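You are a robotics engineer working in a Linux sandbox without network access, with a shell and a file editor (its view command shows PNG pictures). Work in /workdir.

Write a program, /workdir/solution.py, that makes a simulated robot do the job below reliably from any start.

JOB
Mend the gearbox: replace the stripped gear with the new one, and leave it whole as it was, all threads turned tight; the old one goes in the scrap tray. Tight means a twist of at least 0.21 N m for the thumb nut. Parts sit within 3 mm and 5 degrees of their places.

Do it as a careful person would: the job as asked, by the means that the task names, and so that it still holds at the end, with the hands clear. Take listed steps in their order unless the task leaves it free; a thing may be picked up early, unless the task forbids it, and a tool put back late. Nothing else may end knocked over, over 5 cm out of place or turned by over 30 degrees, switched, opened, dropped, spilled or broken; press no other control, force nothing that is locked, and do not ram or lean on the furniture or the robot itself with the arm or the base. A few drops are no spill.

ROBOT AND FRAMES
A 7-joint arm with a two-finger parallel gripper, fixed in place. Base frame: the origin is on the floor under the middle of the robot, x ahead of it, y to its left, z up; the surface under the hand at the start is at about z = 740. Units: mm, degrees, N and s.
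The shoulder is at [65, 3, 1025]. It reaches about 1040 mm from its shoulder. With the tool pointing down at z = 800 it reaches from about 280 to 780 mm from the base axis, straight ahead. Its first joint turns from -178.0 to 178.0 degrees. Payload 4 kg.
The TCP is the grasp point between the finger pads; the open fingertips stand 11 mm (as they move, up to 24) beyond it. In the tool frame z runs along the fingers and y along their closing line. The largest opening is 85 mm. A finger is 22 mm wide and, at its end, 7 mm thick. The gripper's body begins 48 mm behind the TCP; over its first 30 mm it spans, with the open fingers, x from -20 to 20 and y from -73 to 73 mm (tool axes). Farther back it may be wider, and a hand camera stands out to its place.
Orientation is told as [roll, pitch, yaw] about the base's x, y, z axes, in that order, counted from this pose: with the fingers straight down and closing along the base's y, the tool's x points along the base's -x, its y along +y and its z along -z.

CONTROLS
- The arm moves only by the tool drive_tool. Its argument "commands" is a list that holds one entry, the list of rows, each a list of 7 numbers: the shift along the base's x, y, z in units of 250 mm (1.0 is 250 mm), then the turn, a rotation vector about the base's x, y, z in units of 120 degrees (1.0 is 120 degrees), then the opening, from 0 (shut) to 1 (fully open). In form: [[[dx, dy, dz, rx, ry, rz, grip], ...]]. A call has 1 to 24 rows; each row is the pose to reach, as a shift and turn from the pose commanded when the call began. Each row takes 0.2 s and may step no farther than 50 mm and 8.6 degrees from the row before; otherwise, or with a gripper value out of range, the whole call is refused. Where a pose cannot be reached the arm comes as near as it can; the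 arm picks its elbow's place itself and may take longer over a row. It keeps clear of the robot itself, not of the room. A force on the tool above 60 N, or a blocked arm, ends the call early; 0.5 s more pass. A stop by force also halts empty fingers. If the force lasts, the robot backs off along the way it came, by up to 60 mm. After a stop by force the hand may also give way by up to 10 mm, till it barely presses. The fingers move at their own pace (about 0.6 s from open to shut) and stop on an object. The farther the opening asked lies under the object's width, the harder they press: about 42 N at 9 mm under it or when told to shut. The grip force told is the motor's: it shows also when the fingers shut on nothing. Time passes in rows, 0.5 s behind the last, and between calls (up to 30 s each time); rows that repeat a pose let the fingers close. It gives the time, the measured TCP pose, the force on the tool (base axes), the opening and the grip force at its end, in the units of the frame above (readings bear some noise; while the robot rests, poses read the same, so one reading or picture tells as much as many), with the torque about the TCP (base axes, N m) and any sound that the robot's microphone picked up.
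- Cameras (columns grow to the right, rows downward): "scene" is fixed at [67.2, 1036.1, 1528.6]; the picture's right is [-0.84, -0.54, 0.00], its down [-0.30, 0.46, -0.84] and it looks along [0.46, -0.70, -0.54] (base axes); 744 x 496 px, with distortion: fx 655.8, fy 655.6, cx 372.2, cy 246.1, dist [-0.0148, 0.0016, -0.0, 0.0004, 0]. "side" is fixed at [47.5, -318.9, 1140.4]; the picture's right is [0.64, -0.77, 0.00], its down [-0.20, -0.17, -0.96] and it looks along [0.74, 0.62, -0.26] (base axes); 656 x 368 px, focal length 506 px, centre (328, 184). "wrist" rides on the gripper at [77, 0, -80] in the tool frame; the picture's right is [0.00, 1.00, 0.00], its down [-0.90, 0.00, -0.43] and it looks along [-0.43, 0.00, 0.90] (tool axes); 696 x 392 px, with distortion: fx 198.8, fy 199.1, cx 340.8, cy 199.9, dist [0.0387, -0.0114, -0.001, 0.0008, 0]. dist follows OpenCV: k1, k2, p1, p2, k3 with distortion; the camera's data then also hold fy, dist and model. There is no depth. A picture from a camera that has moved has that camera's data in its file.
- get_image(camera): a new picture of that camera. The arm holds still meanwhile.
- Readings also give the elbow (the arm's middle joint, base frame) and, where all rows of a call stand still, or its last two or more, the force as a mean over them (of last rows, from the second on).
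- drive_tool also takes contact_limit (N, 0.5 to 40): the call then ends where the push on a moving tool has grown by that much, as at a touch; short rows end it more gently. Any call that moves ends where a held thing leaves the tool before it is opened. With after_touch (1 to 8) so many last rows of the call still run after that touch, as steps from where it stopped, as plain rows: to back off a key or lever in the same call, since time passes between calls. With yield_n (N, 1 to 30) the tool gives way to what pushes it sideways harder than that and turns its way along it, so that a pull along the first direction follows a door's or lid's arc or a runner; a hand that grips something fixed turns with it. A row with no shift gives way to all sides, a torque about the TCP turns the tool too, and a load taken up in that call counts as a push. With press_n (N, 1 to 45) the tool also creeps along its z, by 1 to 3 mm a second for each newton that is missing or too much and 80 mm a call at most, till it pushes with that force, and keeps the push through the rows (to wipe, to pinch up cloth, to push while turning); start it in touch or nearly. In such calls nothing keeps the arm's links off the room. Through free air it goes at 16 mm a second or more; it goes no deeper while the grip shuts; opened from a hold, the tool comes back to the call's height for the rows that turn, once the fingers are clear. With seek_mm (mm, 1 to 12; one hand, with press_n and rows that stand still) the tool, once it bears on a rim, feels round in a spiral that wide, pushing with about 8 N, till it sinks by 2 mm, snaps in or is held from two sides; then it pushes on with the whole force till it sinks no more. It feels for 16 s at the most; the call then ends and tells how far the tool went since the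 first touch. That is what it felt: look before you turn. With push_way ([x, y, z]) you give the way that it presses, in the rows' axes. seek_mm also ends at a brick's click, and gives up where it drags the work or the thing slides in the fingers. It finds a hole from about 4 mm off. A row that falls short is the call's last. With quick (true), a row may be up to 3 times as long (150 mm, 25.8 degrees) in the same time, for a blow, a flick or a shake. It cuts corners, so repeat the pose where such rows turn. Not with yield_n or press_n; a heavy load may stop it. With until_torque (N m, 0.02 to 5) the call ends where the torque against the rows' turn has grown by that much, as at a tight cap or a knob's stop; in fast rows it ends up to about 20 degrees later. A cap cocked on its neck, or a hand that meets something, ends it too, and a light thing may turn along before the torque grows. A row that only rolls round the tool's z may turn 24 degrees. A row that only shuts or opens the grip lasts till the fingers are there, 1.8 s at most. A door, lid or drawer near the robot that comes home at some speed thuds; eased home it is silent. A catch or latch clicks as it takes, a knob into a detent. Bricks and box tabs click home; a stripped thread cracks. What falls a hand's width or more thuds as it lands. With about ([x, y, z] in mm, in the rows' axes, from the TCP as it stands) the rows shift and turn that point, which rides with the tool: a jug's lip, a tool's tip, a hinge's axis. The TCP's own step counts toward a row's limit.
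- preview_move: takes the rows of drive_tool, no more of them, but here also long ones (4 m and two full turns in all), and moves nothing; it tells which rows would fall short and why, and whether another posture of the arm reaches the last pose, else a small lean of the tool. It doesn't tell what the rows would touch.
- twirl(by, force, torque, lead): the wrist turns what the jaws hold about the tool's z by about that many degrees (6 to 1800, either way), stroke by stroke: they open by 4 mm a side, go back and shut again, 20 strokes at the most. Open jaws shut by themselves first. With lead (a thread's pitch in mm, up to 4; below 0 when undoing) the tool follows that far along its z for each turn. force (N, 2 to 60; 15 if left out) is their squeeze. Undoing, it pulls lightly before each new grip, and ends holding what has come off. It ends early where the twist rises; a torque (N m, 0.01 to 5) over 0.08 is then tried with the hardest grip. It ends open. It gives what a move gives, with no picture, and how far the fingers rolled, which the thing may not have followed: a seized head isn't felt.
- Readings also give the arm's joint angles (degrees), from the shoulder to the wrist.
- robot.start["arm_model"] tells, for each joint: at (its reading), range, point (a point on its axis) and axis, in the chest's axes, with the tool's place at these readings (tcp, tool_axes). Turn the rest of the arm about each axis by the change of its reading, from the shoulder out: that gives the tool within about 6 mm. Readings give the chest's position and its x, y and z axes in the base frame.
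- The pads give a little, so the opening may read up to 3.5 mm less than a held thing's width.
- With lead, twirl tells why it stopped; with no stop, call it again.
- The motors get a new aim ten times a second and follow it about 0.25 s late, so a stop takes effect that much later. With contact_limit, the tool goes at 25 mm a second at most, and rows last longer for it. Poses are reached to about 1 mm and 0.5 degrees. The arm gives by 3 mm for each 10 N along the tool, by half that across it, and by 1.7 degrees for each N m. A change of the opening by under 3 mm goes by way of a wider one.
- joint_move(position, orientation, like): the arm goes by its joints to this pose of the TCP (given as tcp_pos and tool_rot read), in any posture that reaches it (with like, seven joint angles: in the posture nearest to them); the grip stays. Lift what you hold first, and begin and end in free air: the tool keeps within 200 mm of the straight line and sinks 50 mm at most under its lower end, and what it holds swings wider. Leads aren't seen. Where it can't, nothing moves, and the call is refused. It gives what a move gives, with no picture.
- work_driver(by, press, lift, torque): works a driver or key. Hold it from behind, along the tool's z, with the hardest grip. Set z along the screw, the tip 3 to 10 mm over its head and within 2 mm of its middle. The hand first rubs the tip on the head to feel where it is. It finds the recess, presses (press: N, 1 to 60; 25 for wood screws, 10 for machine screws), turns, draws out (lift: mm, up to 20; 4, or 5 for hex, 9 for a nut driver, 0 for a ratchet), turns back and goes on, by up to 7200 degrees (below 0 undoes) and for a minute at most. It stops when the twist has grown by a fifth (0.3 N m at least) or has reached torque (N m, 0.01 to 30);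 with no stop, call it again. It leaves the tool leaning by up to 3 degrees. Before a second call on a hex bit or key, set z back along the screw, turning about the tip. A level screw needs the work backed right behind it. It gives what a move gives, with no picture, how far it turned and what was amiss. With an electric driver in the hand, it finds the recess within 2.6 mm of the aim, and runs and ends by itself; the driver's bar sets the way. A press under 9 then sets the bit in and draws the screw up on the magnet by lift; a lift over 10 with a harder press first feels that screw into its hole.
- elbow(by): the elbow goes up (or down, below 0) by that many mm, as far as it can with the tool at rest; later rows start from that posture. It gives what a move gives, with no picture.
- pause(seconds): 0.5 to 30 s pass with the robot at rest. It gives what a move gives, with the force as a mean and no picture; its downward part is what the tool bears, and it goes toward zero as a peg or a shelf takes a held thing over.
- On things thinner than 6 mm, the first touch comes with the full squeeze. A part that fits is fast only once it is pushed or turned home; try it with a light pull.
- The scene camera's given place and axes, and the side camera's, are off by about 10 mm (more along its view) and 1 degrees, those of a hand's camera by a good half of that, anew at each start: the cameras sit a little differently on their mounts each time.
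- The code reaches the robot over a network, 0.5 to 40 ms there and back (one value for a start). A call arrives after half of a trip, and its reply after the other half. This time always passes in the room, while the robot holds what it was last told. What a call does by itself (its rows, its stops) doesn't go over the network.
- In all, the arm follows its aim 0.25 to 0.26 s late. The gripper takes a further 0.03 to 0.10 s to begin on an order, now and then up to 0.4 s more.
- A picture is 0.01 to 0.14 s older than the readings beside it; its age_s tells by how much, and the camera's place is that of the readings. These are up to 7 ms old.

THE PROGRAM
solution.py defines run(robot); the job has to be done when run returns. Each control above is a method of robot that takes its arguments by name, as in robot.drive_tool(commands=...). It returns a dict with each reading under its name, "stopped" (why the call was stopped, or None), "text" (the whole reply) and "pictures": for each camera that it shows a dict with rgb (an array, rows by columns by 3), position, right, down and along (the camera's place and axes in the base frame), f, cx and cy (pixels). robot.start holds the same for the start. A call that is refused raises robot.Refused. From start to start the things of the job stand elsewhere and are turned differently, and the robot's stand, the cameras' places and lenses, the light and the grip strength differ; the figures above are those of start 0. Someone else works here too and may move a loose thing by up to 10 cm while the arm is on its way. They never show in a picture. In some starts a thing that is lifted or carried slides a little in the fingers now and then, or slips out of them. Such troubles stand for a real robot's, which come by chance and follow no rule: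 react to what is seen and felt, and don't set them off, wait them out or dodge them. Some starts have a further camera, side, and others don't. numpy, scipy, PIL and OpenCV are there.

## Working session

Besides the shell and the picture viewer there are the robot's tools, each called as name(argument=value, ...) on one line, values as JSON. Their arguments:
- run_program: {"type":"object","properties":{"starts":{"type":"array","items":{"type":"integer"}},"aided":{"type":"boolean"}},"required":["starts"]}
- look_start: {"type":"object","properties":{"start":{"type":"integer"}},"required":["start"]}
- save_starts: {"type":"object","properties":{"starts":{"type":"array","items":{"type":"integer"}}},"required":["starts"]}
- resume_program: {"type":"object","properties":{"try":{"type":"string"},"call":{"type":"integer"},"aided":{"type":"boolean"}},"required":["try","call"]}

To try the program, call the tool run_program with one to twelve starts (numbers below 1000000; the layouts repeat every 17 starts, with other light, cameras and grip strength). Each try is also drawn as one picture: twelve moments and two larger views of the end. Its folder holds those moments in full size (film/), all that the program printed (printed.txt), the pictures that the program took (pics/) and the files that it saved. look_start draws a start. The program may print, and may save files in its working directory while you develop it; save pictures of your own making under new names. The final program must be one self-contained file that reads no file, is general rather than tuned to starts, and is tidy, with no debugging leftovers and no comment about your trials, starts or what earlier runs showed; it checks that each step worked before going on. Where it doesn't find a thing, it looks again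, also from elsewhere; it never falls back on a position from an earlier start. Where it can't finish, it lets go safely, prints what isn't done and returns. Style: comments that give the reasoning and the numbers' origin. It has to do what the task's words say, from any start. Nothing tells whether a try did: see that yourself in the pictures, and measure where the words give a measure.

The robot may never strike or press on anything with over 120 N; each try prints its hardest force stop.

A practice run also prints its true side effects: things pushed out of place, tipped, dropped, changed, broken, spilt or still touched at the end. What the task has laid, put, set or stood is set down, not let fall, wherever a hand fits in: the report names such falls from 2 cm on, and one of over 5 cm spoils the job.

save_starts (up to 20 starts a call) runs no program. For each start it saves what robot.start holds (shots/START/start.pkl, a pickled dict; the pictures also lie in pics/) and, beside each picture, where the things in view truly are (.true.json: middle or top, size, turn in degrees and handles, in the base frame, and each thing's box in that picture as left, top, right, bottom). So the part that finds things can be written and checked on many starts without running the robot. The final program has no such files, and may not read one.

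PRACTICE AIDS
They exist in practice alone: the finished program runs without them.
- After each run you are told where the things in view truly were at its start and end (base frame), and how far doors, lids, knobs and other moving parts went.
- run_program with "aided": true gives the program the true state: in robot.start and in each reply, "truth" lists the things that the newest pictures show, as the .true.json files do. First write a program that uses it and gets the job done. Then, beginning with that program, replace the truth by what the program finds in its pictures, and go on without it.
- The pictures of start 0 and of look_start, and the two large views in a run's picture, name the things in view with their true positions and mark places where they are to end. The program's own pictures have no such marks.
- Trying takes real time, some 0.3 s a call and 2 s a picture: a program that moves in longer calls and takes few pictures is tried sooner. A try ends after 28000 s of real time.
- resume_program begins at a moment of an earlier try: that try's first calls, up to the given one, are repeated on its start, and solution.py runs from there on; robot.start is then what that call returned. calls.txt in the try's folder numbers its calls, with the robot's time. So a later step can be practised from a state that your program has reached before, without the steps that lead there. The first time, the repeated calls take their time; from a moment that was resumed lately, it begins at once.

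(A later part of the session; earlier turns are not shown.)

```bash
cd /workdir; cat src/p5.py src/dev.py
```

```text
# ---------------------------------------------------------------- the repair

STROKE = 235.0      # a nut's turn per grip: ten quick rows, well inside the last joint's range
LIGHT_GRIP = 24.0   # about 14 N on a nut: enough to spin it, too little to drag the gearbox
TIGHT = 0.35        # well over the 0.21 N m asked; near 0.55 the gearbox itself would turn


class Repair:
    """The handling of the parts. Each step returns True once it has seen its aim reached."""

    def __init__(self, robot):
        self.robot = robot
        self.hand = Hand(robot)
        self.bench = Bench(self.hand)
        self.held = None        # the part being carried
        self.in_hand = None     # its pose in the tool frame
        self.opening = WIDE_OPEN    # the gap that frees it

    def persist(self, step, *arguments):
        """Repeat a step, with an empty hand each time, until it finds its work done."""
        why = "it did not stay in place"
        for _ in range(6):
            try:
                self.let_go()
                if step(*arguments):
                    return
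            except (Trouble, self.robot.Refused) as trouble:
                why = trouble
                say("  trouble:", str(why)[:90])  # DEV
        raise Trouble(why)

    # Taking and leaving

    def holds(self, part):
        return abs(self.hand.gap - part.width) < 4

    def grasps(self, part):
        """Tool poses that hold the part by its rim, with a cost for each.

        Leaning about the closing line keeps the pads flat on the rim and adds reach.
        """
        if part is self.bench.cover:
            # Held 8 mm off its middle, the fingers pass the large gear beneath it.
            places = [(shift(x, rz=yaw), abs(x - 8) / 5) for x in (8, -10, 25, -30, 45) for yaw in (0, 180)]
            above = -3.5 if abs(part.pose[2, 3] - self.bench.level) > 6 else 1.0
        else:
            # With the fingers square to a gear's hex, they will stand square to the gearbox.
            places = [(shift(rz=yaw), abs(wrap(yaw, 60)) / 6 * (part.shape is not NUT))
                      for yaw in range(0, 360, 10)]
            above = 2.5
        for (place, cost), lean in itertools.product(places, range(-28, 29, 4)):
            for height in {above, max(above, 1.0), 2.5 if above < 2 else 6.0}:
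                slant = np.sin(np.radians(lean))
                tip = shift(-3 * slant, 0, height + 11 * abs(slant), ry=lean)
                yield (part.pose @ place @ tip @ shift(z=fingertip(part.width)) @ DOWN,
                       cost + 0.2 * abs(lean) + 8 * (height - above))

    def close_on(self, part, tool, opening):
        """Come down round the part, feeling the last of the way, and shut the fingers."""
        hand, self.opening = self.hand, opening
        over = tool.copy()
        over[:3, 3] += 16 * part.pose[:3, 2]
        self.bench.travel(raised(over, self.bench.level + TRAVEL - over[2, 3]), gap=opening)
        hand.go(over)
        if hand.go(tool, speed=20, contact_limit=5):
            if np.linalg.norm((hand.pose - tool)[:3, 3]) > 3:
                raise Trouble(f"the fingers met something on their way to the {part.name}")
            hand.go(raised(hand.aim, 1 + fingertip(part.width) - fingertip(opening)))
        hand.grip(0)
        if not self.holds(part):
            raise Trouble(f"the fingers shut to {hand.gap:.0f} mm, which is not the {part.name}")
        # The fingers draw the part to their middle, and square the cover to their pads.
        self.in_hand = between(hand.pose, part.pose)
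        if part is self.bench.cover:
            self.in_hand = shift(rz=-np.degrees(self.in_hand[1, 0] * np.sign(self.in_hand[0, 0]))) @ self.in_hand
        self.in_hand[1, 3] = 0

    def take(self, part):
        """Grip the part where it was just found, and draw it up off whatever it is on."""
        if part.shape is NUT and self.on_post(part):
            self.unscrew(part)
        else:
            choices = [(cost + extra + self.bench.awkwardness(tool, part, opening), tool, opening)
                       for tool, cost in self.grasps(part)
                       for opening, extra in ((part.width + 14, 0), (part.width + 7, 6))]
            cost, tool, opening = min(choices, key=lambda choice: choice[0])
            note("grasp", part.name, cost, tool_numbers(tool), opening)  # DEV
            if cost == np.inf:
                raise Trouble(f"there is no room to grip the {part.name}")
            self.close_on(part, tool, opening)
        self.held, part.fitted = part, False
        self.draw_up()

    def draw_up(self):
        """Within the gearbox, lift gently until the held part is off the posts."""
        hand, bench, part = self.hand, self.bench, self.held
        pose = hand.pose @ self.in_hand
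        rise = bench.level + part.post_top + 3 - pose[2, 3]
        if rise < 0 or FRAME.distance(inward(bench.gearbox, pose[:3, 3])) > part.shape.size[1]:
            return
        goal = raised(hand.aim, rise)
        for _ in range(4):
            # The arm gives 0.15 mm per newton across: moving by as much takes the side load off.
            goal = shift(*0.15 * hand.force[:2]) @ goal
            if not hand.go(goal, speed=25, contact_limit=8):
                return
        self.release()
        raise Trouble(f"the {part.name} is wedged")

    def release(self):
        if self.held:
            self.held.pose, self.held = self.hand.pose @ self.in_hand, None
        if self.hand.opening < self.opening:
            self.hand.grip(min(WIDE_OPEN, max(self.opening, self.hand.gap + 7)))
        rise = self.bench.level + TRAVEL - self.hand.aim[2, 3]
        if rise > 3:
            self.hand.go(raised(self.hand.aim, rise))

    def let_go(self):
        """Empty the hand safely: set down what it still holds, and rise clear."""
        part = self.held
        if part:
            self.hand.go(self.hand.aim, rest=4)     # after a slip the fingers need time to shut
            if self.holds(part):
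                self.draw_up()
                self.park()
            else:
                part.pose, self.held = levelled(self.hand.pose @ self.in_hand, self.bench.level), None
        self.release()

    def tool_for(self, poses):
        """The handiest tool pose that puts the held part in one of these poses, or None."""
        tools = [pose @ np.linalg.inv(self.in_hand) for pose in poses]
        costs = [self.bench.awkwardness(tool, self.held, self.opening) + tilt_of(pose)
                 for tool, pose in zip(tools, poses)]
        return tools[np.argmin(costs)] if min(costs) < np.inf else None

    def set_down(self, tool):
        """Lower the held part until it is felt to rest, and only then open."""
        self.bench.travel(raised(tool, 16), speed=150)
        self.hand.go(raised(tool, -3), speed=14, contact_limit=3)
        self.release()

    def park(self):
        turns = range(0, 360, 15 if self.held.shape.round else 180)
        for place in self.bench.free_places(self.held):
            tool = self.tool_for([place @ shift(rz=turn) for turn in turns])
            if tool is not None:
                return self.set_down(tool)
        raise Trouble(f"there is no free place for the {self.held.name}")

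    # Fitting

    def on_post(self, part):
        pose = between(self.bench.gearbox, part.pose)
        return apart(pose, part.seat) < 4 and part.seat[2, 3] - 4 < pose[2, 3] < part.post_top - 2

    def seated(self, part):
        pose = between(self.bench.gearbox @ part.seat, part.pose)
        note("seated?", part.name, numbers(pose))  # DEV
        return np.linalg.norm(pose[:3, 3]) < 2.5 and tilt_of(pose) < 2

    def check_hold(self):
        """Measure the part between the fingers, where it may have slid, and the gearbox below."""
        part, view = self.held, self.bench.look()
        expected = view.tool @ self.in_hand
        pose = fit(part.shape, expected, [view], FLAT, (1, 1))
        slid = best_of(part.shape, [fit(part.shape, raised(expected, -down), [view], FREE, (2, 1, 1))
                                    for down in (0, 3, 6, 9)], [view])
        note("hold", part.name, numbers(between(expected, pose)), match(part.shape, pose, [view]), "free", numbers(between(expected, slid)), match(part.shape, slid, [view]))  # DEV
        if match(part.shape, slid, [view]) > 1.3 * match(part.shape, pose, [view]) + 0.05:
            pose = slid
        if match(part.shape, pose, [view]) > SEEN / 2:
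            self.in_hand = between(view.tool, pose)
        part.pose = expected; check(part)  # DEV
        part.pose = view.tool @ self.in_hand
        check(part)  # DEV
        if not self.bench.track_gearbox([view]):
            raise Trouble("the gearbox has been moved")

    def insert(self):
        """Lower the held part over its posts, as far as it goes without screwing."""
        hand, bench, part = self.hand, self.bench, self.held
        home = raised(part.seat, THREAD if part.shape is NUT else 0)
        depth = part.post_top - home[2, 3]

        def tool_at_home():
            tool = self.tool_for([bench.gearbox @ home @ shift(rz=turn)
                                  for turn in range(0, 360, part.shape.symmetry)])
            if tool is None:
                raise Trouble(f"the {part.name} can't be fitted as it is held")
            return tool

        bench.travel(raised(tool_at_home(), depth + 14), speed=150, rest=1)
        self.check_hold()
        goal = tool_at_home()
        hand.go(raised(goal, depth + 2.5), speed=50)
        # The play is about as small as the arm's scatter. Where the part lands on an edge, it is
        # lifted a little and tried again on a widening spiral; pushing would tip it in the fingers.
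        lowest, tries, aim = np.inf, 0, goal
        while tries < 14:
            hand.go(raised(aim, -1.5), speed=7, contact_limit=3)
            short = (hand.pose - goal)[2, 3]
            note("insert", part.name, "short %.1f" % short, tries)  # DEV
            if short < 2.5:
                return
            say("   peck", part.name, "short %.1f" % short, tries)  # DEV
            if short < lowest - 2:
                lowest, tries, goal = short, 0, aim
            radius, angle = 0.5 * np.sqrt(tries), 2.4 * tries
            turn = np.degrees(0.7 / part.shape.size[0]) * (0, 1, -1)[tries % 3]
            aim = shift(radius * np.cos(angle), radius * np.sin(angle)) @ goal
            aim = aim @ self.in_hand @ shift(rz=turn) @ np.linalg.inv(self.in_hand)
            hand.go(raised(hand.aim, 1.5), raised(aim, short + 1.5))
            tries += 1
        raise Trouble(f"the {part.name} stops {short:.0f} mm short of its seat")

    # The thumb nuts

    def nut_tool(self, nut, height, yaw):
        """The tool pose on a nut this far above its seat; yaw counts from the wrist's mid-range."""
        seat = self.bench.gearbox @ nut.seat
        return tool_pose(outward(seat, (0, 0, height + 3 + fingertip(nut.width))), bearing(seat) + 180 + yaw)

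    def regrip_nut(self, nut, height, yaw, gap):
        hand, tool = self.hand, self.nut_tool(nut, height, yaw)
        hand.grip(self.opening)
        hand.roll(tool_numbers(tool)[3] - tool_numbers(hand.aim)[3])
        hand.go(tool)
        hand.grip(gap)
        if not self.holds(nut) or hand.gap < LIGHT_GRIP + 1.5:
            raise Trouble("the thumb nut is not between the fingers")

    def nut_height(self, nut):
        return max(0.0, nut.pose[2, 3] - self.bench.level - NUT_LEVEL)

    def unscrew(self, nut):
        """Turn the nut up its thread, until a light pull draws it off."""
        hand, height, lead = self.hand, self.nut_height(nut), PITCH * STROKE / 360
        self.close_on(nut, self.nut_tool(nut, height + lead / 2, -STROKE / 2), nut.width + 11)
        nut.fitted = False
        for _ in range(18):
            hand.roll(STROKE)
            height = min(height + lead, THREAD)
            nut.pose = raised(self.bench.gearbox @ nut.seat, height)
            if height == THREAD and not hand.go(raised(hand.aim, 4), speed=10, contact_limit=4):
                self.in_hand = between(hand.aim, raised(nut.pose, 4))
                self.in_hand[:2, 3] = 0
                return
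            self.regrip_nut(nut, height + lead / 2, -STROKE / 2, LIGHT_GRIP)
        raise Trouble("the thumb nut does not come off")

    def screw_down(self, nut, height):
        """Spin the nut down with a light grip, then tighten it with the full one."""
        hand, lead = self.hand, PITCH * STROKE / 360
        for _ in range(20):
            self.regrip_nut(nut, max(height, 0), STROKE / 2, LIGHT_GRIP)
            hand.go(raised(hand.aim, -lead))    # about 3 N down, which starts the thread
            stiff = hand.roll(-STROKE, until_torque=0.14)
            height -= lead
            nut.pose = raised(self.bench.gearbox @ nut.seat, max(height, 0))
            if (stiff or height < -lead) and self.tighten(nut, max(height, 0)):
                say("   tight at height %.1f" % height)  # DEV
                return height < 2.5     # stiff any higher up, it is cross-threaded
        return False

    def tighten(self, nut, height):
        """Turn slowly, as the arm stops 0.25 s late; tell whether the twist was reached."""
        self.regrip_nut(nut, height, 40, 0)
        return any(self.hand.roll(-46, step=2, until_torque=max(0.05, TIGHT - self.hand.twist))
                   for _ in range(2))

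    # The steps

    def locate(self, part):
        if part.fitted:
            self.bench.find_gearbox()
        else:
            views = self.bench.find(part)
            if apart(part.pose, self.bench.gearbox @ part.seat) < 15:
                self.bench.track_gearbox(views)

    def take_off(self, part):
        self.locate(part)
        outline = outward(between(self.bench.gearbox, part.pose), grid_of(*part.shape.size, 4.0))
        if not part.fitted and (outline[..., 2].max() < 4 or FRAME.distance(outline * (1, 1, 0)).min() > 0):
            return True
        self.take(part)
        self.park()
        return False

    def scrap(self, part):
        bench = self.bench
        bench.find(bench.tray)
        self.locate(part)
        inside = between(bench.tray.pose, part.pose)
        if abs(inside[:2, 3]).max() < 32 and inside[2, 3] < TRAY_FLOOR + 6:
            return True
        self.take(part)
        # If the tray is beyond the upright hand's reach, the gear touches down on its near edge.
        poses = [shift(*outward(bench.tray.pose, (0, 0, TRAY_FLOOR + 23 * np.sin(np.radians(lean)))),
                       rz=bearing(bench.tray.pose)) @ shift(ry=-lean) @ shift(rz=turn)
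                 for lean in range(0, 25, 2) for turn in range(0, 360, 15)]
        tool = self.tool_for(poses)
        note("scrap", None if tool is None else tool_numbers(tool))  # DEV
        if tool is None:
            raise Trouble("the scrap tray is out of reach")
        self.set_down(tool)
        return False

    def put_on(self, part):
        self.locate(part)
        part.fitted = self.seated(part)
        if not part.fitted:
            self.take(part)
            self.insert()
            self.release()
        return part.fitted

    def screw_on(self, nut):
        self.locate(nut)
        if nut.fitted:
            return True
        self.take(nut)
        self.insert()
        nut.pose, self.held = self.hand.pose @ self.in_hand, None
        nut.fitted = self.screw_down(nut, THREAD)
        return False

    def steps(self):
        bench = self.bench
        # The large gear overhangs the stripped one, so it has to come off as well.
        above = [bench.cover, bench.small, bench.large]
        yield "find the gearbox, the new gear and the tray", bench.survey
        for part in bench.nuts + above:
            yield f"take off the {part.name}", self.take_off, part
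        yield "put the stripped gear in the scrap tray", self.scrap, bench.old
        for part in [bench.new] + above[::-1]:
            yield f"fit the {part.name}", self.put_on, part
        for nut in bench.nuts:
            yield f"screw the {nut.name} tight", self.screw_on, nut


def run(robot):
    robot = Spy(robot)  # DEV
    repair = Repair(robot)
    steps = list(repair.steps())
    for number, (name, *step) in enumerate(steps):
        say(name)  # DEV
        try:
            repair.persist(*step)
        except Trouble as trouble:
            print(f"Could not {name}: {trouble}.")
            print("Not done:", "; ".join(later[0] for later in steps[number:]))
            try:
                repair.persist(lambda: True)
            except Trouble as last:
                print(f"The hand could not be cleared: {last}.")
            return
    print("The gearbox is mended and the stripped gear lies in the scrap tray.")


import pickle, time, traceback
np.set_printoptions(precision=2, suppress=True, linewidth=250)
D = dict(n=0, clock=0, truth=None, log=[], lines=[], keep={}, last=None)
def numbers(T): return np.array([*T[:3, 3], yaw_of(T), tilt_of(T)])
def note(*a): D['lines'].append('%d %.0f ' % (D['n'], D['clock']) + ' '.join('%.2f' % x if isinstance(x, float) else str(x) for x in a))
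def say(*a): note('##', *a)
def keep(k, v): D['keep'][k] = v
def check(t):
    c = [o for o in D['truth'] or [] if o['name'].replace('gearbox ', '') in t.name and 'centre' in o]
    if not c: return note('FOUND', t.name, numbers(t.pose))
    m = outward(t.pose, (0, 0, t.shape.height / 2)); o = min(c, key=lambda o: np.linalg.norm(o['centre'] - m))
    note('FOUND', t.name, numbers(t.pose), 'ERR', m - o['centre'], 'yaw %.1f' % wrap(yaw_of(t.pose) - o['yaw'], min(180, t.shape.symmetry)), 'true tilt', o['tilt'])
class Spy:
    def __init__(s, r): s.r = r; s.start = r.start; s.Refused = r.Refused
    def __getattr__(s, name):
        def f(**k):
            r = getattr(s.r, name)(**k); D['n'] += 1; D['clock'] = r.get('clock', D['clock'])
            if name == 'get_image':
                D['truth'] = r.get('truth'); L = D['last']
                D['log'].append(dict(n=D['n'], pose=(L['tcp_pos'], L['tool_rot']), gap=L['finger_gap'], truth=r.get('truth'), age=r['pictures']['wrist'].get('age_s')))
            else: D['last'] = r
            return r
        return f
real_run = run
def run(robot):
    t = time.time(); c = time.process_time()
    try: real_run(robot)
    except Exception: note(traceback.format_exc()); print(traceback.format_exc()[-500:])
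    finally:
        print('calls', D['n'], 'clock', D['clock'], 'real %.0f cpu %.0f' % (time.time() - t, time.process_time() - c), 'troubles', sum('trouble:' in l for l in D['lines']), 'pecks', sum('peck' in l for l in D['lines']))
        open('notes.txt', 'w').write('\n'.join(D['lines'])); pickle.dump((D['log'], D['keep']), open('views.pkl', 'wb'))
```

```bash
cd /workdir; grep -v " drive " runs/008_start1/notes.txt | grep -v candidate | cut -c1-200
```

```text
0 0 ## find the gearbox, the new gear and the tray
30 42 calibrated 14 [ 2.21  2.95 -2.71 -0.27  0.62  0.22 -5.42  2.56  0.15 -0.14] [0.13 0.15 0.17 0.08 0.24 0.35 0.19 0.19 0.34 0.41 0.23 0.38 0.16 0.07 0.06 0.18 0.29 0.33 0.04 0.18 0.41 0.32 0.26 0.
34 49 board [668.16   9.69 751.65  90.04   0.  ] rails [-249.38   58.37    0.      0.02    0.  ] 0.65
36 52 FOUND scrap tray [744.1  224.15 752.99   0.13   0.  ] ERR [-0.9  -0.85  1.49] yaw 0.1 true tilt 0
38 53 FOUND new gear [ 791.26 -255.92  754.37   34.14    0.  ] ERR [-0.74  3.08  2.52] yaw 0.1 true tilt 0
38 53 ## take off the thumb nut
42 60 plate [689.9   10.38 751.65  90.05   0.  ] moved [0.23 0.06 0.   0.06 0.  ] 0.45
108 194 FOUND thumb nut [607.97 -80.39 751.65  90.35   0.  ] ERR [-0.03  0.61  0.65] yaw 6.3 true tilt 0
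108 194 ## take off the thumb nut
112 197 plate [689.71  10.18 751.65  90.05   0.  ] moved [-0.2   0.19  0.   -0.01  0.  ] 0.44
178 332 FOUND thumb nut [607.59 100.54 751.65  94.24   0.  ] ERR [-0.41  0.54  0.65] yaw 6.2 true tilt 0
178 332 ## take off the cover
182 336 plate [689.3   10.45 751.65  90.23   0.  ] moved [0.28 0.41 0.   0.19 0.  ] 0.47
182 336 grasp cover 7.40 [689.12  55.45 815.58 270.23   0.     0.  ] 50
195 354 FOUND cover [ 610.37 -255.64  761.65   89.79    0.  ] ERR [0.37 0.36 0.2 ] yaw -0.2 true tilt 0
195 354 ## take off the small gear
199 357 plate [689.36  10.25 751.65  90.25   0.  ] moved [-0.2  -0.06  0.    0.02  0.  ] 0.44
199 357 grasp small gear 12.26 [689.29  26.75 807.98 270.25   0.     0.  ] 43.50
212 375 FOUND small gear [593.12  24.47 751.65 105.41   0.  ] ERR [ 0.12  0.47 -0.2 ] yaw 15.4 true tilt 0
212 375 ## take off the large gear
216 378 plate [689.39  10.46 751.65  90.22   0.  ] moved [ 0.21 -0.03  0.   -0.03  0.  ] 0.37
216 378 grasp large gear 0.00 [689.49 -14.94 805.04 270.22   0.     0.  ] 66
229 396 FOUND large gear [563.08 159.14 751.65  90.3    0.  ] ERR [ 0.08  0.14 -0.2 ] yaw 0.3 true tilt 0
229 396 ## put the stripped gear in the scrap tray
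233 402 FOUND scrap tray [745.05 225.21 751.65   0.02   0.  ] ERR [0.05 0.21 0.15] yaw 0.0 true tilt 0
237 408 plate [689.32  10.44 751.65  90.16   0.  ] moved [-0.03  0.07  0.   -0.06  0.  ] 0.45
237 408 grasp stripped gear 0.00 [689.27  26.93 793.99 270.16   0.     0.  ] 58.50
242 416 ##   trouble: stopped in row 8: the held thing left the tool; the commanded pose is now the measured one
249 425 FOUND scrap tray [745.08 225.22 751.65  -0.01   0.  ] ERR [0.08 0.22 0.15] yaw -0.0 true tilt 0
253 431 FOUND stripped gear [689.26  24.58 766.48  91.04   7.84] ERR [-0.7  -1.58 -3.43] yaw 0.0 true tilt 0
253 431 plate [689.14  10.49 751.65  90.31   0.  ] moved [0.06 0.18 0.   0.14 0.  ] 0.55
253 431 grasp stripped gear 3.05 [689.48  25.48 792.36 271.     0.17   0.51] 58.50
258 440 scrap [744.48 222.49 780.73 256.72   7.83  -1.74]
266 452 FOUND scrap tray [744.9  225.3  751.65   0.06   0.  ] ERR [-0.1   0.3   0.15] yaw 0.1 true tilt 0
270 456 FOUND stripped gear [745.52 225.81 751.65 136.85   0.  ] ERR [-0.48 -0.19 -4.2 ] yaw -0.2 true tilt 0
270 456 ## fit the new gear
274 462 FOUND new gear [ 792.05 -258.85  751.65   33.91    0.  ] ERR [ 0.05  0.15 -0.2 ] yaw -0.1 true tilt 0
274 462 seated? new gear [-286.39 -101.46  -17.9   -56.4     0.  ]
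274 462 grasp new gear 22.00 [ 788.52 -257.12  777.9   153.91   -5.28  -10.78] 58.50
280 473 hold new gear [ 0.1  -0.15 -0.    0.16  0.  ] 0.27 free [-0.39  0.25 -0.8   0.71  1.93] 0.31
280 473 FOUND new gear [689.48  27.35 817.87 150.23   0.32] ERR [0.49 0.32 0.02] yaw 0.2 true tilt 0
280 473 FOUND new gear [689.47  27.53 817.87 150.39   0.32] ERR [0.48 0.5  0.02] yaw 0.4 true tilt 0
280 473 plate [689.33  10.51 751.65  90.04   0.  ] moved [ 0.01 -0.19  0.   -0.26  0.  ] 0.42
283 482 insert new gear short 0.0 0
289 486 FOUND new gear [689.5   26.62 769.55 149.83   0.  ] ERR [-0.5  -0.38 -0.3 ] yaw -0.2 true tilt 0
289 486 plate [689.24  10.33 751.65  90.31   0.  ] moved [-0.17  0.09  0.    0.27  0.  ] 0.55
289 486 seated? new gear [-0.21 -0.34  0.   59.52  0.  ]
289 486 ## fit the large gear
293 490 FOUND large gear [563.21 159.1  751.65  90.21   0.  ] ERR [ 0.21  0.1  -0.2 ] yaw 0.2 true tilt 0
293 490 seated? large gear [174.85 125.22 -30.2   -0.1    0.  ]
293 490 grasp large gear 12.25 [563.21 159.1  774.84 270.21   0.     0.  ] 66
299 501 hold large gear [0.43 0.03 0.   0.07 0.  ] 0.41 free [ 0.43 -0.01  0.03  0.04  0.2 ] 0.41
299 501 FOUND large gear [689.4  -15.3  817.85  90.11   0.  ] ERR [ 0.4 -0.3  0. ] yaw 0.1 true tilt 0
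299 501 FOUND large gear [689.37 -14.87 817.85  90.19   0.  ] ERR [0.37 0.13 0.  ] yaw 0.2 true tilt 0
299 501 plate [689.33   9.48 751.65  90.07   0.  ] moved [-0.85 -0.08  0.   -0.24  0.  ] 0.32
301 507 insert large gear short 0.2 0
307 512 FOUND large gear [689.53 -15.62 781.85  90.34   0.  ] ERR [-0.47 -0.62  0.  ] yaw 0.3 true tilt 0
307 512 plate [689.63   9.9  751.65  90.09   0.  ] moved [ 0.42 -0.31  0.    0.02  0.  ] 0.45
307 512 seated? large gear [-0.12  0.14  0.    0.25  0.  ]
307 512 ## fit the small gear
311 516 FOUND small gear [593.2   24.42 751.65 150.57   0.  ] ERR [ 0.2   0.42 -0.2 ] yaw 0.6 true tilt 0
311 516 seated? small gear [ -1.83  96.41 -30.2   60.48   0.  ]
311 516 grasp small gear 12.26 [593.2   24.42 777.78 270.57   0.     0.  ] 43.50
317 526 hold small gear [ 0.04  0.05  0.   -0.46  0.  ] 0.34 free [-0.71  1.28 -1.7  -0.27  1.2 ] 0.34
317 526 FOUND small gear [689.8   26.52 817.65 150.07   0.22] ERR [-0.19  0.49 -0.2 ] yaw 0.1 true tilt 0
317 526 FOUND small gear [689.74  26.49 817.65 149.61   0.22] ERR [-0.25  0.47 -0.2 ] yaw -0.4 true tilt 0
317 526 plate [689.22  10.7  751.65  90.27   0.  ] moved [0.8  0.41 0.   0.18 0.  ] 0.38
319 532 insert small gear short 0.2 0
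325 536 FOUND small gear [ 689.46   26.37  781.85 -164.76    0.  ] ERR [-0.54 -0.63  0.  ] yaw -14.8 true tilt 0
325 536 plate [689.18  10.32 751.65  90.27   0.  ] moved [-0.37  0.05  0.   -0.    0.  ] 0.45
325 536 seated? small gear [ -0.45  -0.36   0.   104.98   0.  ]
325 536 ## fit the cover
329 541 FOUND cover [ 610.32 -255.72  761.65   89.8     0.  ] ERR [0.32 0.28 0.2 ] yaw -0.2 true tilt 0
329 541 seated? cover [-265.68   80.09  -34.4    -0.46    0.  ]
329 541 grasp cover 0.00 [ 610.35 -247.72  781.18  269.8     0.      0.  ] 50
335 551 hold cover [ 0.03 -0.03 -0.    0.08  0.  ] 0.57 free [-0.02 -0.01 -0.31  0.08  0.05] 0.58
335 551 FOUND cover [688.5   10.81 830.14  90.     0.14] ERR [-0.49 -0.2  -0.31] yaw 0.0 true tilt 0
335 551 FOUND cover [688.53  10.84 830.14  90.08   0.14] ERR [-0.46 -0.17 -0.31] yaw 0.1 true tilt 0
335 551 plate [702.86   9.8  751.65  92.32   0.  ] moved [ -0.59 -13.68   0.     2.06   0.  ] 0.42
337 554 insert cover short 19.8 0
337 554 ##    peck cover short 19.8 0
339 556 insert cover short 20.1 1
339 556 ##    peck cover short 20.1 1
341 559 insert cover short 19.9 2
341 559 ##    peck cover short 19.9 2
343 561 insert cover short 19.9 3
343 561 ##    peck cover short 19.9 3
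345 563 insert cover short 19.9 4
345 563 ##    peck cover short 19.9 4
347 566 insert cover short 20.0 5
347 566 ##    peck cover short 20.0 5
349 568 insert cover short 20.2 6
349 568 ##    peck cover short 20.2 6
351 570 insert cover short 20.0 7
351 570 ##    peck cover short 20.0 7
353 573 insert cover short 20.0 8
353 573 ##    peck cover short 20.0 8
355 575 insert cover short 20.0 9
355 575 ##    peck cover short 20.0 9
357 577 insert cover short 19.7 10
357 577 ##    peck cover short 19.7 10
359 580 insert cover short 19.9 11
359 580 ##    peck cover short 19.9 11
361 582 insert cover short 20.0 12
361 582 ##    peck cover short 20.0 12
363 584 insert cover short 19.8 13
363 584 ##    peck cover short 19.8 13
364 585 ##   trouble: the cover stops 20 mm short of its seat
374 597 FOUND cover [ 610.02 -239.72  761.65   90.18    0.  ] ERR [0.02 0.28 0.2 ] yaw 0.2 true tilt 0
374 597 seated? cover [-245.54  102.88  -34.4    -2.14    0.  ]
374 597 grasp cover 0.00 [ 609.99 -231.72  781.18  270.18    0.      0.  ] 50
380 606 hold cover [ 0.34 -0.05  0.    0.07  0.  ] 0.50 free [ 0.17 -0.05 -0.9   0.04  1.05] 0.60
380 606 FOUND cover [703.    10.16 830.12  92.4    0.22] ERR [-0.01  0.14  0.67] yaw 0.4 true tilt 1
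380 606 FOUND cover [703.04  10.51 830.12  92.47   0.22] ERR [0.03 0.48 0.67] yaw 0.5 true tilt 1
380 606 plate [704.51  11.05 751.65  92.43   0.  ] moved [ 1.19 -1.69  0.    0.1   0.  ] 0.29
380 606 ##   trouble: the cover can't be fitted as it is held
389 618 FOUND cover [ 610.15 -240.83  761.65   90.02    0.  ] ERR [0.15 0.17 0.2 ] yaw 0.0 true tilt 0
389 618 seated? cover [-247.67  104.93  -34.4    -2.4     0.  ]
389 618 grasp cover 0.00 [ 610.15 -232.83  781.18  270.02    0.      0.  ] 50
395 628 hold cover [ 0.71 -0.27  0.    0.26  0.  ] 0.42 free [ 0.5  -0.01 -2.58 -0.01  2.93] 0.59
395 628 FOUND cover [703.94  11.21 829.84  92.5    0.14] ERR [-0.07  0.2   2.39] yaw -0.5 true tilt 3
395 628 FOUND cover [704.18  11.93 829.84  92.76   0.14] ERR [0.17 0.92 2.39] yaw -0.2 true tilt 3
395 628 plate [704.19  10.48 751.65  92.37   0.  ] moved [-0.56  0.34  0.   -0.06  0.  ] 0.28
395 628 ##   trouble: the cover can't be fitted as it is held
404 640 FOUND cover [ 609.61 -240.44  761.65   89.53    0.  ] ERR [-0.39 -0.44  0.2 ] yaw -0.5 true tilt 0
404 640 seated? cover [-246.8   104.87  -34.4    -2.84    0.  ]
404 640 grasp cover 0.01 [ 609.68 -232.44  781.18  269.53    0.      0.  ] 50
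408 646 ##   trouble: the cover can't be fitted as it is held
417 656 FOUND cover [ 610.43 -239.66  761.65   90.04    0.  ] ERR [-0.57  0.34  0.2 ] yaw 0.0 true tilt 0
417 656 seated? cover [-246.05  104.03  -34.4    -2.33    0.  ]
417 656 grasp cover 0.00 [ 610.42 -231.66  781.18  270.04    0.      0.  ] 50
423 665 hold cover [ 0.43 -0.03  0.    0.16  0.  ] 0.36 free [-0.03 -0.03 -1.03 -0.02  2.69] 0.58
423 665 FOUND cover [704.54  10.72 830.36  92.5    0.32] ERR [ 0.5  -0.27  0.91] yaw 0.5 true tilt 3
423 665 FOUND cover [704.57  10.69 829.34  92.49   2.65] ERR [ 0.51 -0.61 -0.12] yaw 0.5 true tilt 3
423 665 plate [704.46  11.92 751.65  92.58   0.  ] moved [ 1.43 -0.33  0.    0.21  0.  ] 0.24
423 665 ##   trouble: the cover can't be fitted as it is held
432 678 FOUND cover [ 610.42 -239.39  761.65   90.13    0.  ] ERR [-0.58 -0.39  0.2 ] yaw 0.1 true tilt 0
432 678 seated? cover [-246.83  105.24  -34.4    -2.44    0.  ]
432 678 grasp cover 0.00 [ 610.4  -231.39  781.18  270.13    0.      0.  ] 50
438 686 hold cover [ 0.25 -0.06 -0.    0.19  0.  ] 0.45 free [-0.05 -0.04 -0.89  0.07  1.83] 0.59
438 686 FOUND cover [704.58  11.99 829.72  92.3    0.22] ERR [-0.43 -0.04  0.27] yaw 0.3 true tilt 2
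438 686 FOUND cover [704.63  12.24 829.72  92.49   0.22] ERR [-0.38  0.21  0.27] yaw 0.5 true tilt 2
438 686 plate [705.9   13.53 751.65  94.38   0.  ] moved [ 1.55 -1.51  0.    1.81  0.  ] 0.26
438 686 ##   trouble: the cover can't be fitted as it is held
```

```bash
cd /workdir; awk '$1>=325 && $1<=341' runs/008_start1/notes.txt | grep -v candidate| cut -c1-260; echo; awk '$1>=363 && $1<=384' runs/008_start1/notes.txt | grep -v candidate| cut -c1-260; ls runs/008_start1 | head -20; cat dev/off.py
```

```text
325 536 FOUND small gear [ 689.46   26.37  781.85 -164.76    0.  ] ERR [-0.54 -0.63  0.  ] yaw -14.8 true tilt 0
325 536 plate [689.18  10.32 751.65  90.27   0.  ] moved [-0.37  0.05  0.   -0.    0.  ] 0.45
325 536 seated? small gear [ -0.45  -0.36   0.   104.98   0.  ]
325 536 ## fit the cover
326 540 drive 11 {} [ 610.9 -315.1  859.7  270.1    0.    -0.1] miss [ 0.54  0.53 -0.05 -0.1   0.   -0.1 ] F [-0.05 -0.43  0.04] Tz 0.02 gap 84.90 
328 541 drive 4 {} [ 610.  -256.   860.4  270.1    0.    -0.1] miss [-0.36 -0.37 -0.75 -0.1   0.   -0.1 ] F [-0.32  0.58 -0.11] Tz -0.02 gap 84.90 
329 541 FOUND cover [ 610.32 -255.72  761.65   89.8     0.  ] ERR [0.32 0.28 0.2 ] yaw -0.2 true tilt 0
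329 541 seated? cover [-265.68   80.09  -34.4    -0.46    0.  ]
329 541 grasp cover 0.00 [ 610.35 -247.72  781.18  269.8     0.      0.  ] 50
330 543 drive 2 {} [ 610.  -248.1  860.1  269.6   -0.    -0.1] miss [-0.38 -0.35 -0.45 -0.1  -0.    0.2 ] F [ 0.8 -0.2 -0.5] Tz -0.01 gap 50.80 
331 544 drive 2 {} [ 611.  -247.7  797.8  269.6   -0.    -0.1] miss [ 0.03  0.65 -0.62 -0.1  -0.    0.2 ] F [ 0.1 -0.1 -0.6] Tz 0.00 gap 50.80 
332 546 drive 5 {'contact_limit': 5} [ 610.7 -248.   781.6  269.6   -0.    -0.1] miss [-0.28  0.35 -0.42 -0.1  -0.    0.2 ] F [ 0.1 -0.8  0.1] Tz -0.05 gap 50.80 
333 547 drive 1 {} [ 610.6 -248.   781.5  269.6   -0.    -0.1] miss [-0.25  0.22 -0.29 -0.09 -0.    0.18] F [-0.12  0.06  0.15] Tz -0.02 gap 35.90 
334 551 drive 15 {} [688.5  18.5 850.  270.    0.1  -0. ] miss [ 0.46 -0.6  -0.3   0.1   0.1   0.27] F [-0.3 -0.3 -1.5] Tz 0.02 gap 35.90 
335 551 hold cover [ 0.03 -0.03 -0.    0.08  0.  ] 0.57 free [-0.02 -0.01 -0.31  0.08  0.05] 0.58
335 551 FOUND cover [688.5   10.81 830.14  90.     0.14] ERR [-0.49 -0.2  -0.31] yaw 0.0 true tilt 0
335 551 FOUND cover [688.53  10.84 830.14  90.08   0.14] ERR [-0.46 -0.17 -0.31] yaw 0.1 true tilt 0
335 551 plate [702.86   9.8  751.65  92.32   0.  ] moved [ -0.59 -13.68   0.     2.06   0.  ] 0.42
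336 553 drive 2 {} [702.6   17.2  838.6  272.3   -0.39  -0.22] miss [-0.29  0.09 -0.4  -0.1  -0.4  -0.06] F [ 0.1  0.5 -0.8] Tz -0.02 gap 35.90 
337 554 drive 18 {'contact_limit': 3} [702.6  17.7 835.7 272.3  -0.1  -0.1] miss [ 0.23  0.1  -0.    0.01 -0.07 -0.05] F [0.  0.6 0. ] Tz 0.01 gap 35.90 stopped in row 5: the force on the tool changed by as much as was aske
337 554 insert cover short 19.8 0
337 554 ##    peck cover short 19.8 0
338 555 drive 2 {} [702.3  18.  837.4 272.3  -0.1  -0.1] miss [ 0.52 -0.18 -0.2  -0.   -0.1  -0.06] F [ 0.2  0.  -0.8] Tz -0.04 gap 35.90 
339 556 drive 17 {'contact_limit': 3} [702.4  18.  836.  272.3  -0.1  -0.1] miss [ 0.48 -0.07  0.   -0.   -0.09 -0.05] F [-0.6  0.7  0.4] Tz 0.02 gap 35.90 stopped in row 5: the force on the tool changed by as much as was aske
339 556 insert cover short 20.1 1
339 556 ##    peck cover short 20.1 1
340 558 drive 2 {} [702.2   17.7  837.8  272.8   -0.09  -0.1 ] miss [-0.13  0.12 -0.3  -0.   -0.1  -0.16] F [-0.7 -0.4 -1.2] Tz -0.02 gap 35.90 
341 559 drive 17 {'contact_limit': 3} [702.    17.7  835.8  272.8   -0.09  -0.1 ] miss [-0.11 -0.09 -0.   -0.   -0.09 -0.15] F [-0.4  0.5  0. ] Tz -0.01 gap 35.90 stopped in row 4: the force on the tool changed by as much as was aske
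341 559 insert cover short 19.9 2
341 559 ##    peck cover short 19.9 2

363 584 drive 17 {'contact_limit': 3} [700.7   16.3  835.7  272.     0.2   -0.09] miss [-0.28 -0.3  -0.   -0.    0.18  0.22] F [ 0.9 -0.5  0.1] Tz -0.01 gap 35.90 stopped in row 4: the force on the tool changed by as much as was aske
363 584 insert cover short 19.8 13
363 584 ##    peck cover short 19.8 13
364 585 drive 2 {} [703.5  17.5 837.2 272.8   0.   -0.1] miss [ 0.43 -0.69 -0.   -0.    0.   -0.16] F [ 0.5  0.2 -1.3] Tz -0.02 gap 35.90 
364 585 ##   trouble: the cover stops 20 mm short of its seat
365 587 drive 5 {} [703.6  17.4 837.6 272.8   0.   -0.1] miss [ 0.29 -0.54 -0.4  -0.    0.   -0.15] F [ 0.17  0.11 -1.27] Tz -0.01 gap 35.90 
366 587 drive 1 {'contact_limit': 8} [703.9  16.7 838.  272.7   0.   -0.1] miss [-0.46 -0.25  0.33 -0.    0.   -0.04] F [ 0.2  0.4 -0.5] Tz 0.02 gap 35.90 
367 591 drive 13 {} [ 609.5 -232.5  797.3  270.2   -0.1   -0. ] miss [-0.46 -0.4   0.2   0.1  -0.1  -0.22] F [ 0.8 -0.2 -1.5] Tz -0.05 gap 35.90 
368 593 drive 7 {'contact_limit': 3} [ 610.2 -231.9  781.6  270.2    0.    -0.1] miss [ 0.14  0.31 -0.   -0.    0.   -0.22] F [ 0.2 -1.1  0. ] Tz -0.01 gap 35.90 stopped in row 7: the force on the tool changed by as much as was aske
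369 594 drive 1 {} [ 610.2 -231.8  781.5  270.2    0.    -0.1] miss [ 0.24  0.31  0.1  -0.    0.   -0.22] F [0.14 0.08 0.05] Tz 0.05 gap 50.30 
370 595 drive 2 {} [ 608.9 -233.   859.8  270.1    0.    -0.1] miss [-0.96 -0.99 -0.15 -0.    0.   -0.12] F [ 0.4  0.2 -0.1] Tz 0.03 gap 50.30 
371 596 drive 4 {} [ 609.6 -300.6  859.4  270.1    0.    -0.1] miss [-1.01 -0.69  0.25 -0.1   0.   -0.1 ] F [-0.16 -0.5  -0.3 ] Tz 0.02 gap 85.20 
373 597 drive 4 {} [ 610.8 -240.9  859.7  270.1    0.    -0.1] miss [-1.31  0.51 -0.05 -0.1   0.   -0.1 ] F [0.26 0.52 0.18] Tz 0.03 gap 85.20 
374 597 FOUND cover [ 610.02 -239.72  761.65   90.18    0.  ] ERR [0.02 0.28 0.2 ] yaw 0.2 true tilt 0
374 597 seated? cover [-245.54  102.88  -34.4    -2.14    0.  ]
374 597 grasp cover 0.00 [ 609.99 -231.72  781.18  270.18    0.      0.  ] 50
375 600 drive 2 {} [ 609.6 -232.8  859.8  270.1    0.    -0.2] miss [-1.08 -0.4  -0.15 -0.2  -0.    0.08] F [ 0.4 -1.   0.4] Tz -0.01 gap 50.60 
376 600 drive 2 {} [ 610.1 -231.   796.8  270.1    0.    -0.1] miss [ 0.72  0.11  0.38 -0.1  -0.    0.08] F [ 0.2  0.1 -0.1] Tz 0.01 gap 50.60 
377 602 drive 4 {'contact_limit': 5} [ 610.1 -231.8  780.5  270.1    0.    -0.1] miss [-0.08  0.1   0.68 -0.1  -0.    0.08] F [ 0.4 -0.4 -0.6] Tz 0.00 gap 50.60 
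378 603 drive 1 {} [ 610.2 -231.7  780.8  270.2    0.    -0.1] miss [ 0.02  0.2   0.32 -0.09  0.   -0.03] F [-0.07  0.05 -0.09] Tz 0.00 gap 36.20 
379 606 drive 14 {} [702.6   18.1  849.3  272.4    0.21  -0.19] miss [ 0.29  0.11 -0.3  -0.1   0.2  -0.08] F [-0.1  0.2 -0.5] Tz -0.04 gap 36.20 
380 606 hold cover [ 0.34 -0.05  0.    0.07  0.  ] 0.50 free [ 0.17 -0.05 -0.9   0.04  1.05] 0.60
380 606 FOUND cover [703.    10.16 830.12  92.4    0.22] ERR [-0.01  0.14  0.67] yaw 0.4 true tilt 1
380 606 FOUND cover [703.04  10.51 830.12  92.47   0.22] ERR [0.03 0.48 0.67] yaw 0.5 true tilt 1
380 606 plate [704.51  11.05 751.65  92.43   0.  ] moved [ 1.19 -1.69  0.    0.1   0.  ] 0.29
380 606 ##   trouble: the cover can't be fitted as it is held
381 609 drive 5 {} [702.4   18.   849.2  272.4    0.21  -0.19] miss [ 0.17 -0.1  -0.18 -0.09  0.18 -0.07] F [-0.17  0.02 -1.39] Tz 0.00 gap 36.20 
382 612 drive 13 {} [ 610.  -232.1  795.9  270.2    0.1   -0.1] miss [-0.04  0.13  0.9   0.    0.1  -0.2 ] F [ 0.  -0.6 -1.2] Tz 0.04 gap 36.20 
383 614 drive 7 {'contact_limit': 3} [ 610.1 -232.8  783.1  270.1    0.    -0.1] miss [-0.74  0.23  0.   -0.   -0.   -0.1 ] F [-0.5  0.7  0. ] Tz -0.04 gap 36.20 stopped in row 7: the force on the tool changed by as much as was aske
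384 615 drive 1 {} [ 610.2 -232.8  783.1  270.1   -0.1   -0.1] miss [-0.74  0.33  0.   -0.   -0.1  -0.1 ] F [ 0.14 -0.05 -0.08] Tz 0.02 gap 50.30 
calls.txt
film
film.png
notes.txt
pics
printed.txt
solution.py
views.pkl
import pickle,time,sys,glob,json
exec(open('src/p1.py').read()); exec(open('src/p2.py').read())
np.set_printoptions(precision=2,suppress=True,linewidth=220)
DOWN=np.diag([-1.,1,-1,1])
def toolpose(p,r):
    T=shift(*p); T[:3,:3]=Rotation.from_euler('xyz',r,degrees=True).as_matrix(); return T@DOWN
def load(run,mount=None):
    L=[(k,r) for n,k,r in pickle.load(open(f'runs/{run}/log.pkl','rb')) if n=='get_image' and k['camera']=='wrist']
    cam=Camera(L[0][1]['pictures']['wrist'],toolpose(*L[0][0]['pose']))
    if mount is not None: cam.mount=mount
    vs=[]; gap=85
    for n,k,r in pickle.load(open(f'runs/{run}/log.pkl','rb')):
        gap=r.get('finger_gap',gap)
        if n=='get_image' and k['camera']=='wrist':
            v=View(cam,r['pictures']['wrist']['rgb'],toolpose(*k['pose']),gap); v.truth=r.get('truth'); v.gap=gap; vs.append(v)
    return cam,vs
def tr(v,n): return [o for o in v.truth if o['name']==n]
def P(T): return np.array([*T[:3,3],yaw_of(T),tilt_of(T)])
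def overlay(v,shape,pose,sc=3,pad=15,size=None):
    c=v.project(outward(pose,shape.corners)); lo=np.clip(c.min(0)-pad,0,(690,386)).astype(int); hi=np.clip(c.max(0)+pad,lo+5,(695,391)).astype(int)
    if size: sc=size/max(hi-lo)
    xs,ys=np.meshgrid(np.arange(lo[0],hi[0],1/sc),np.arange(lo[1],hi[1],1/sc)); xs=xs.astype('f'); ys=ys.astype('f')
    im=cv2.remap(v.rgb,xs,ys,cv2.INTER_CUBIC).clip(0,255).astype(np.uint8); rays=cv2.remap(v.camera.rays.astype('f'),xs,ys,cv2.INTER_LINEAR)@v.pose[:3,:3].T@pose[:3,:3]; eye=inward(pose,v.pose[:3,3])
    for o,b,t in shape.prisms:
        m=(o(complex(*eye[:2])+(rays[...,0]+1j*rays[...,1])/-rays[...,2]*(eye[2]-t))<0).astype(np.uint8); im[(m-cv2.erode(m,np.ones((2,2),np.uint8)))+(cv2.dilate(m,np.ones((2,2),np.uint8))-m)>0]=(0,255,0)
    m=cv2.remap(v.open,xs,ys,cv2.INTER_NEAREST); im[m-cv2.erode(m,np.ones((3,3),np.uint8))>0]=(255,0,255)
    return im
def sheet(ims,cols,name='pics/a.png'):
    h=max(i.shape[0] for i in ims); w=max(i.shape[1] for i in ims); M=np.zeros((h*((len(ims)+cols-1)//cols),w*cols,3),np.uint8)
    for k,i in enumerate(ims): M[k//cols*h:k//cols*h+i.shape[0],k%cols*w:k%cols*w+i.shape[1]]=i
    cv2.imwrite(name,M[...,::-1])
def load2(run,told=False,only=None):
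    log,keep=pickle.load(open(f'runs/{run}/views.pkl','rb')); vs={}; cam=None
    files=sorted(glob.glob(f'runs/{run}/pics/*_wrist.png'),key=lambda f:int(f.split('/')[-1].split('_')[0]))[-len(log):]
    for e,f in zip(log,files):
        if only and e['n'] not in only: continue
        rgb=cv2.imread(f)[...,::-1]
        if cam is None:
            s=pickle.load(open('shots/0/start.pkl','rb')); cam=Camera(s['pictures']['wrist'],toolpose(s['tcp_pos'],s['tool_rot']))
            if 'mount' in keep and not told: cam.mount=keep['mount']
        v=View(cam,rgb,toolpose(*e['pose']),e['gap']); v.truth=e['truth']; v.age=e['age']; v.n=e['n']; v.file=f; vs[e['n']]=v
    return cam,vs,keep
exec(open('src/p3.py').read()); exec(open('src/p4.py').read())
def note(*a): pass
def numbers(T): return P(T)
def check(t): pass
say=note
```

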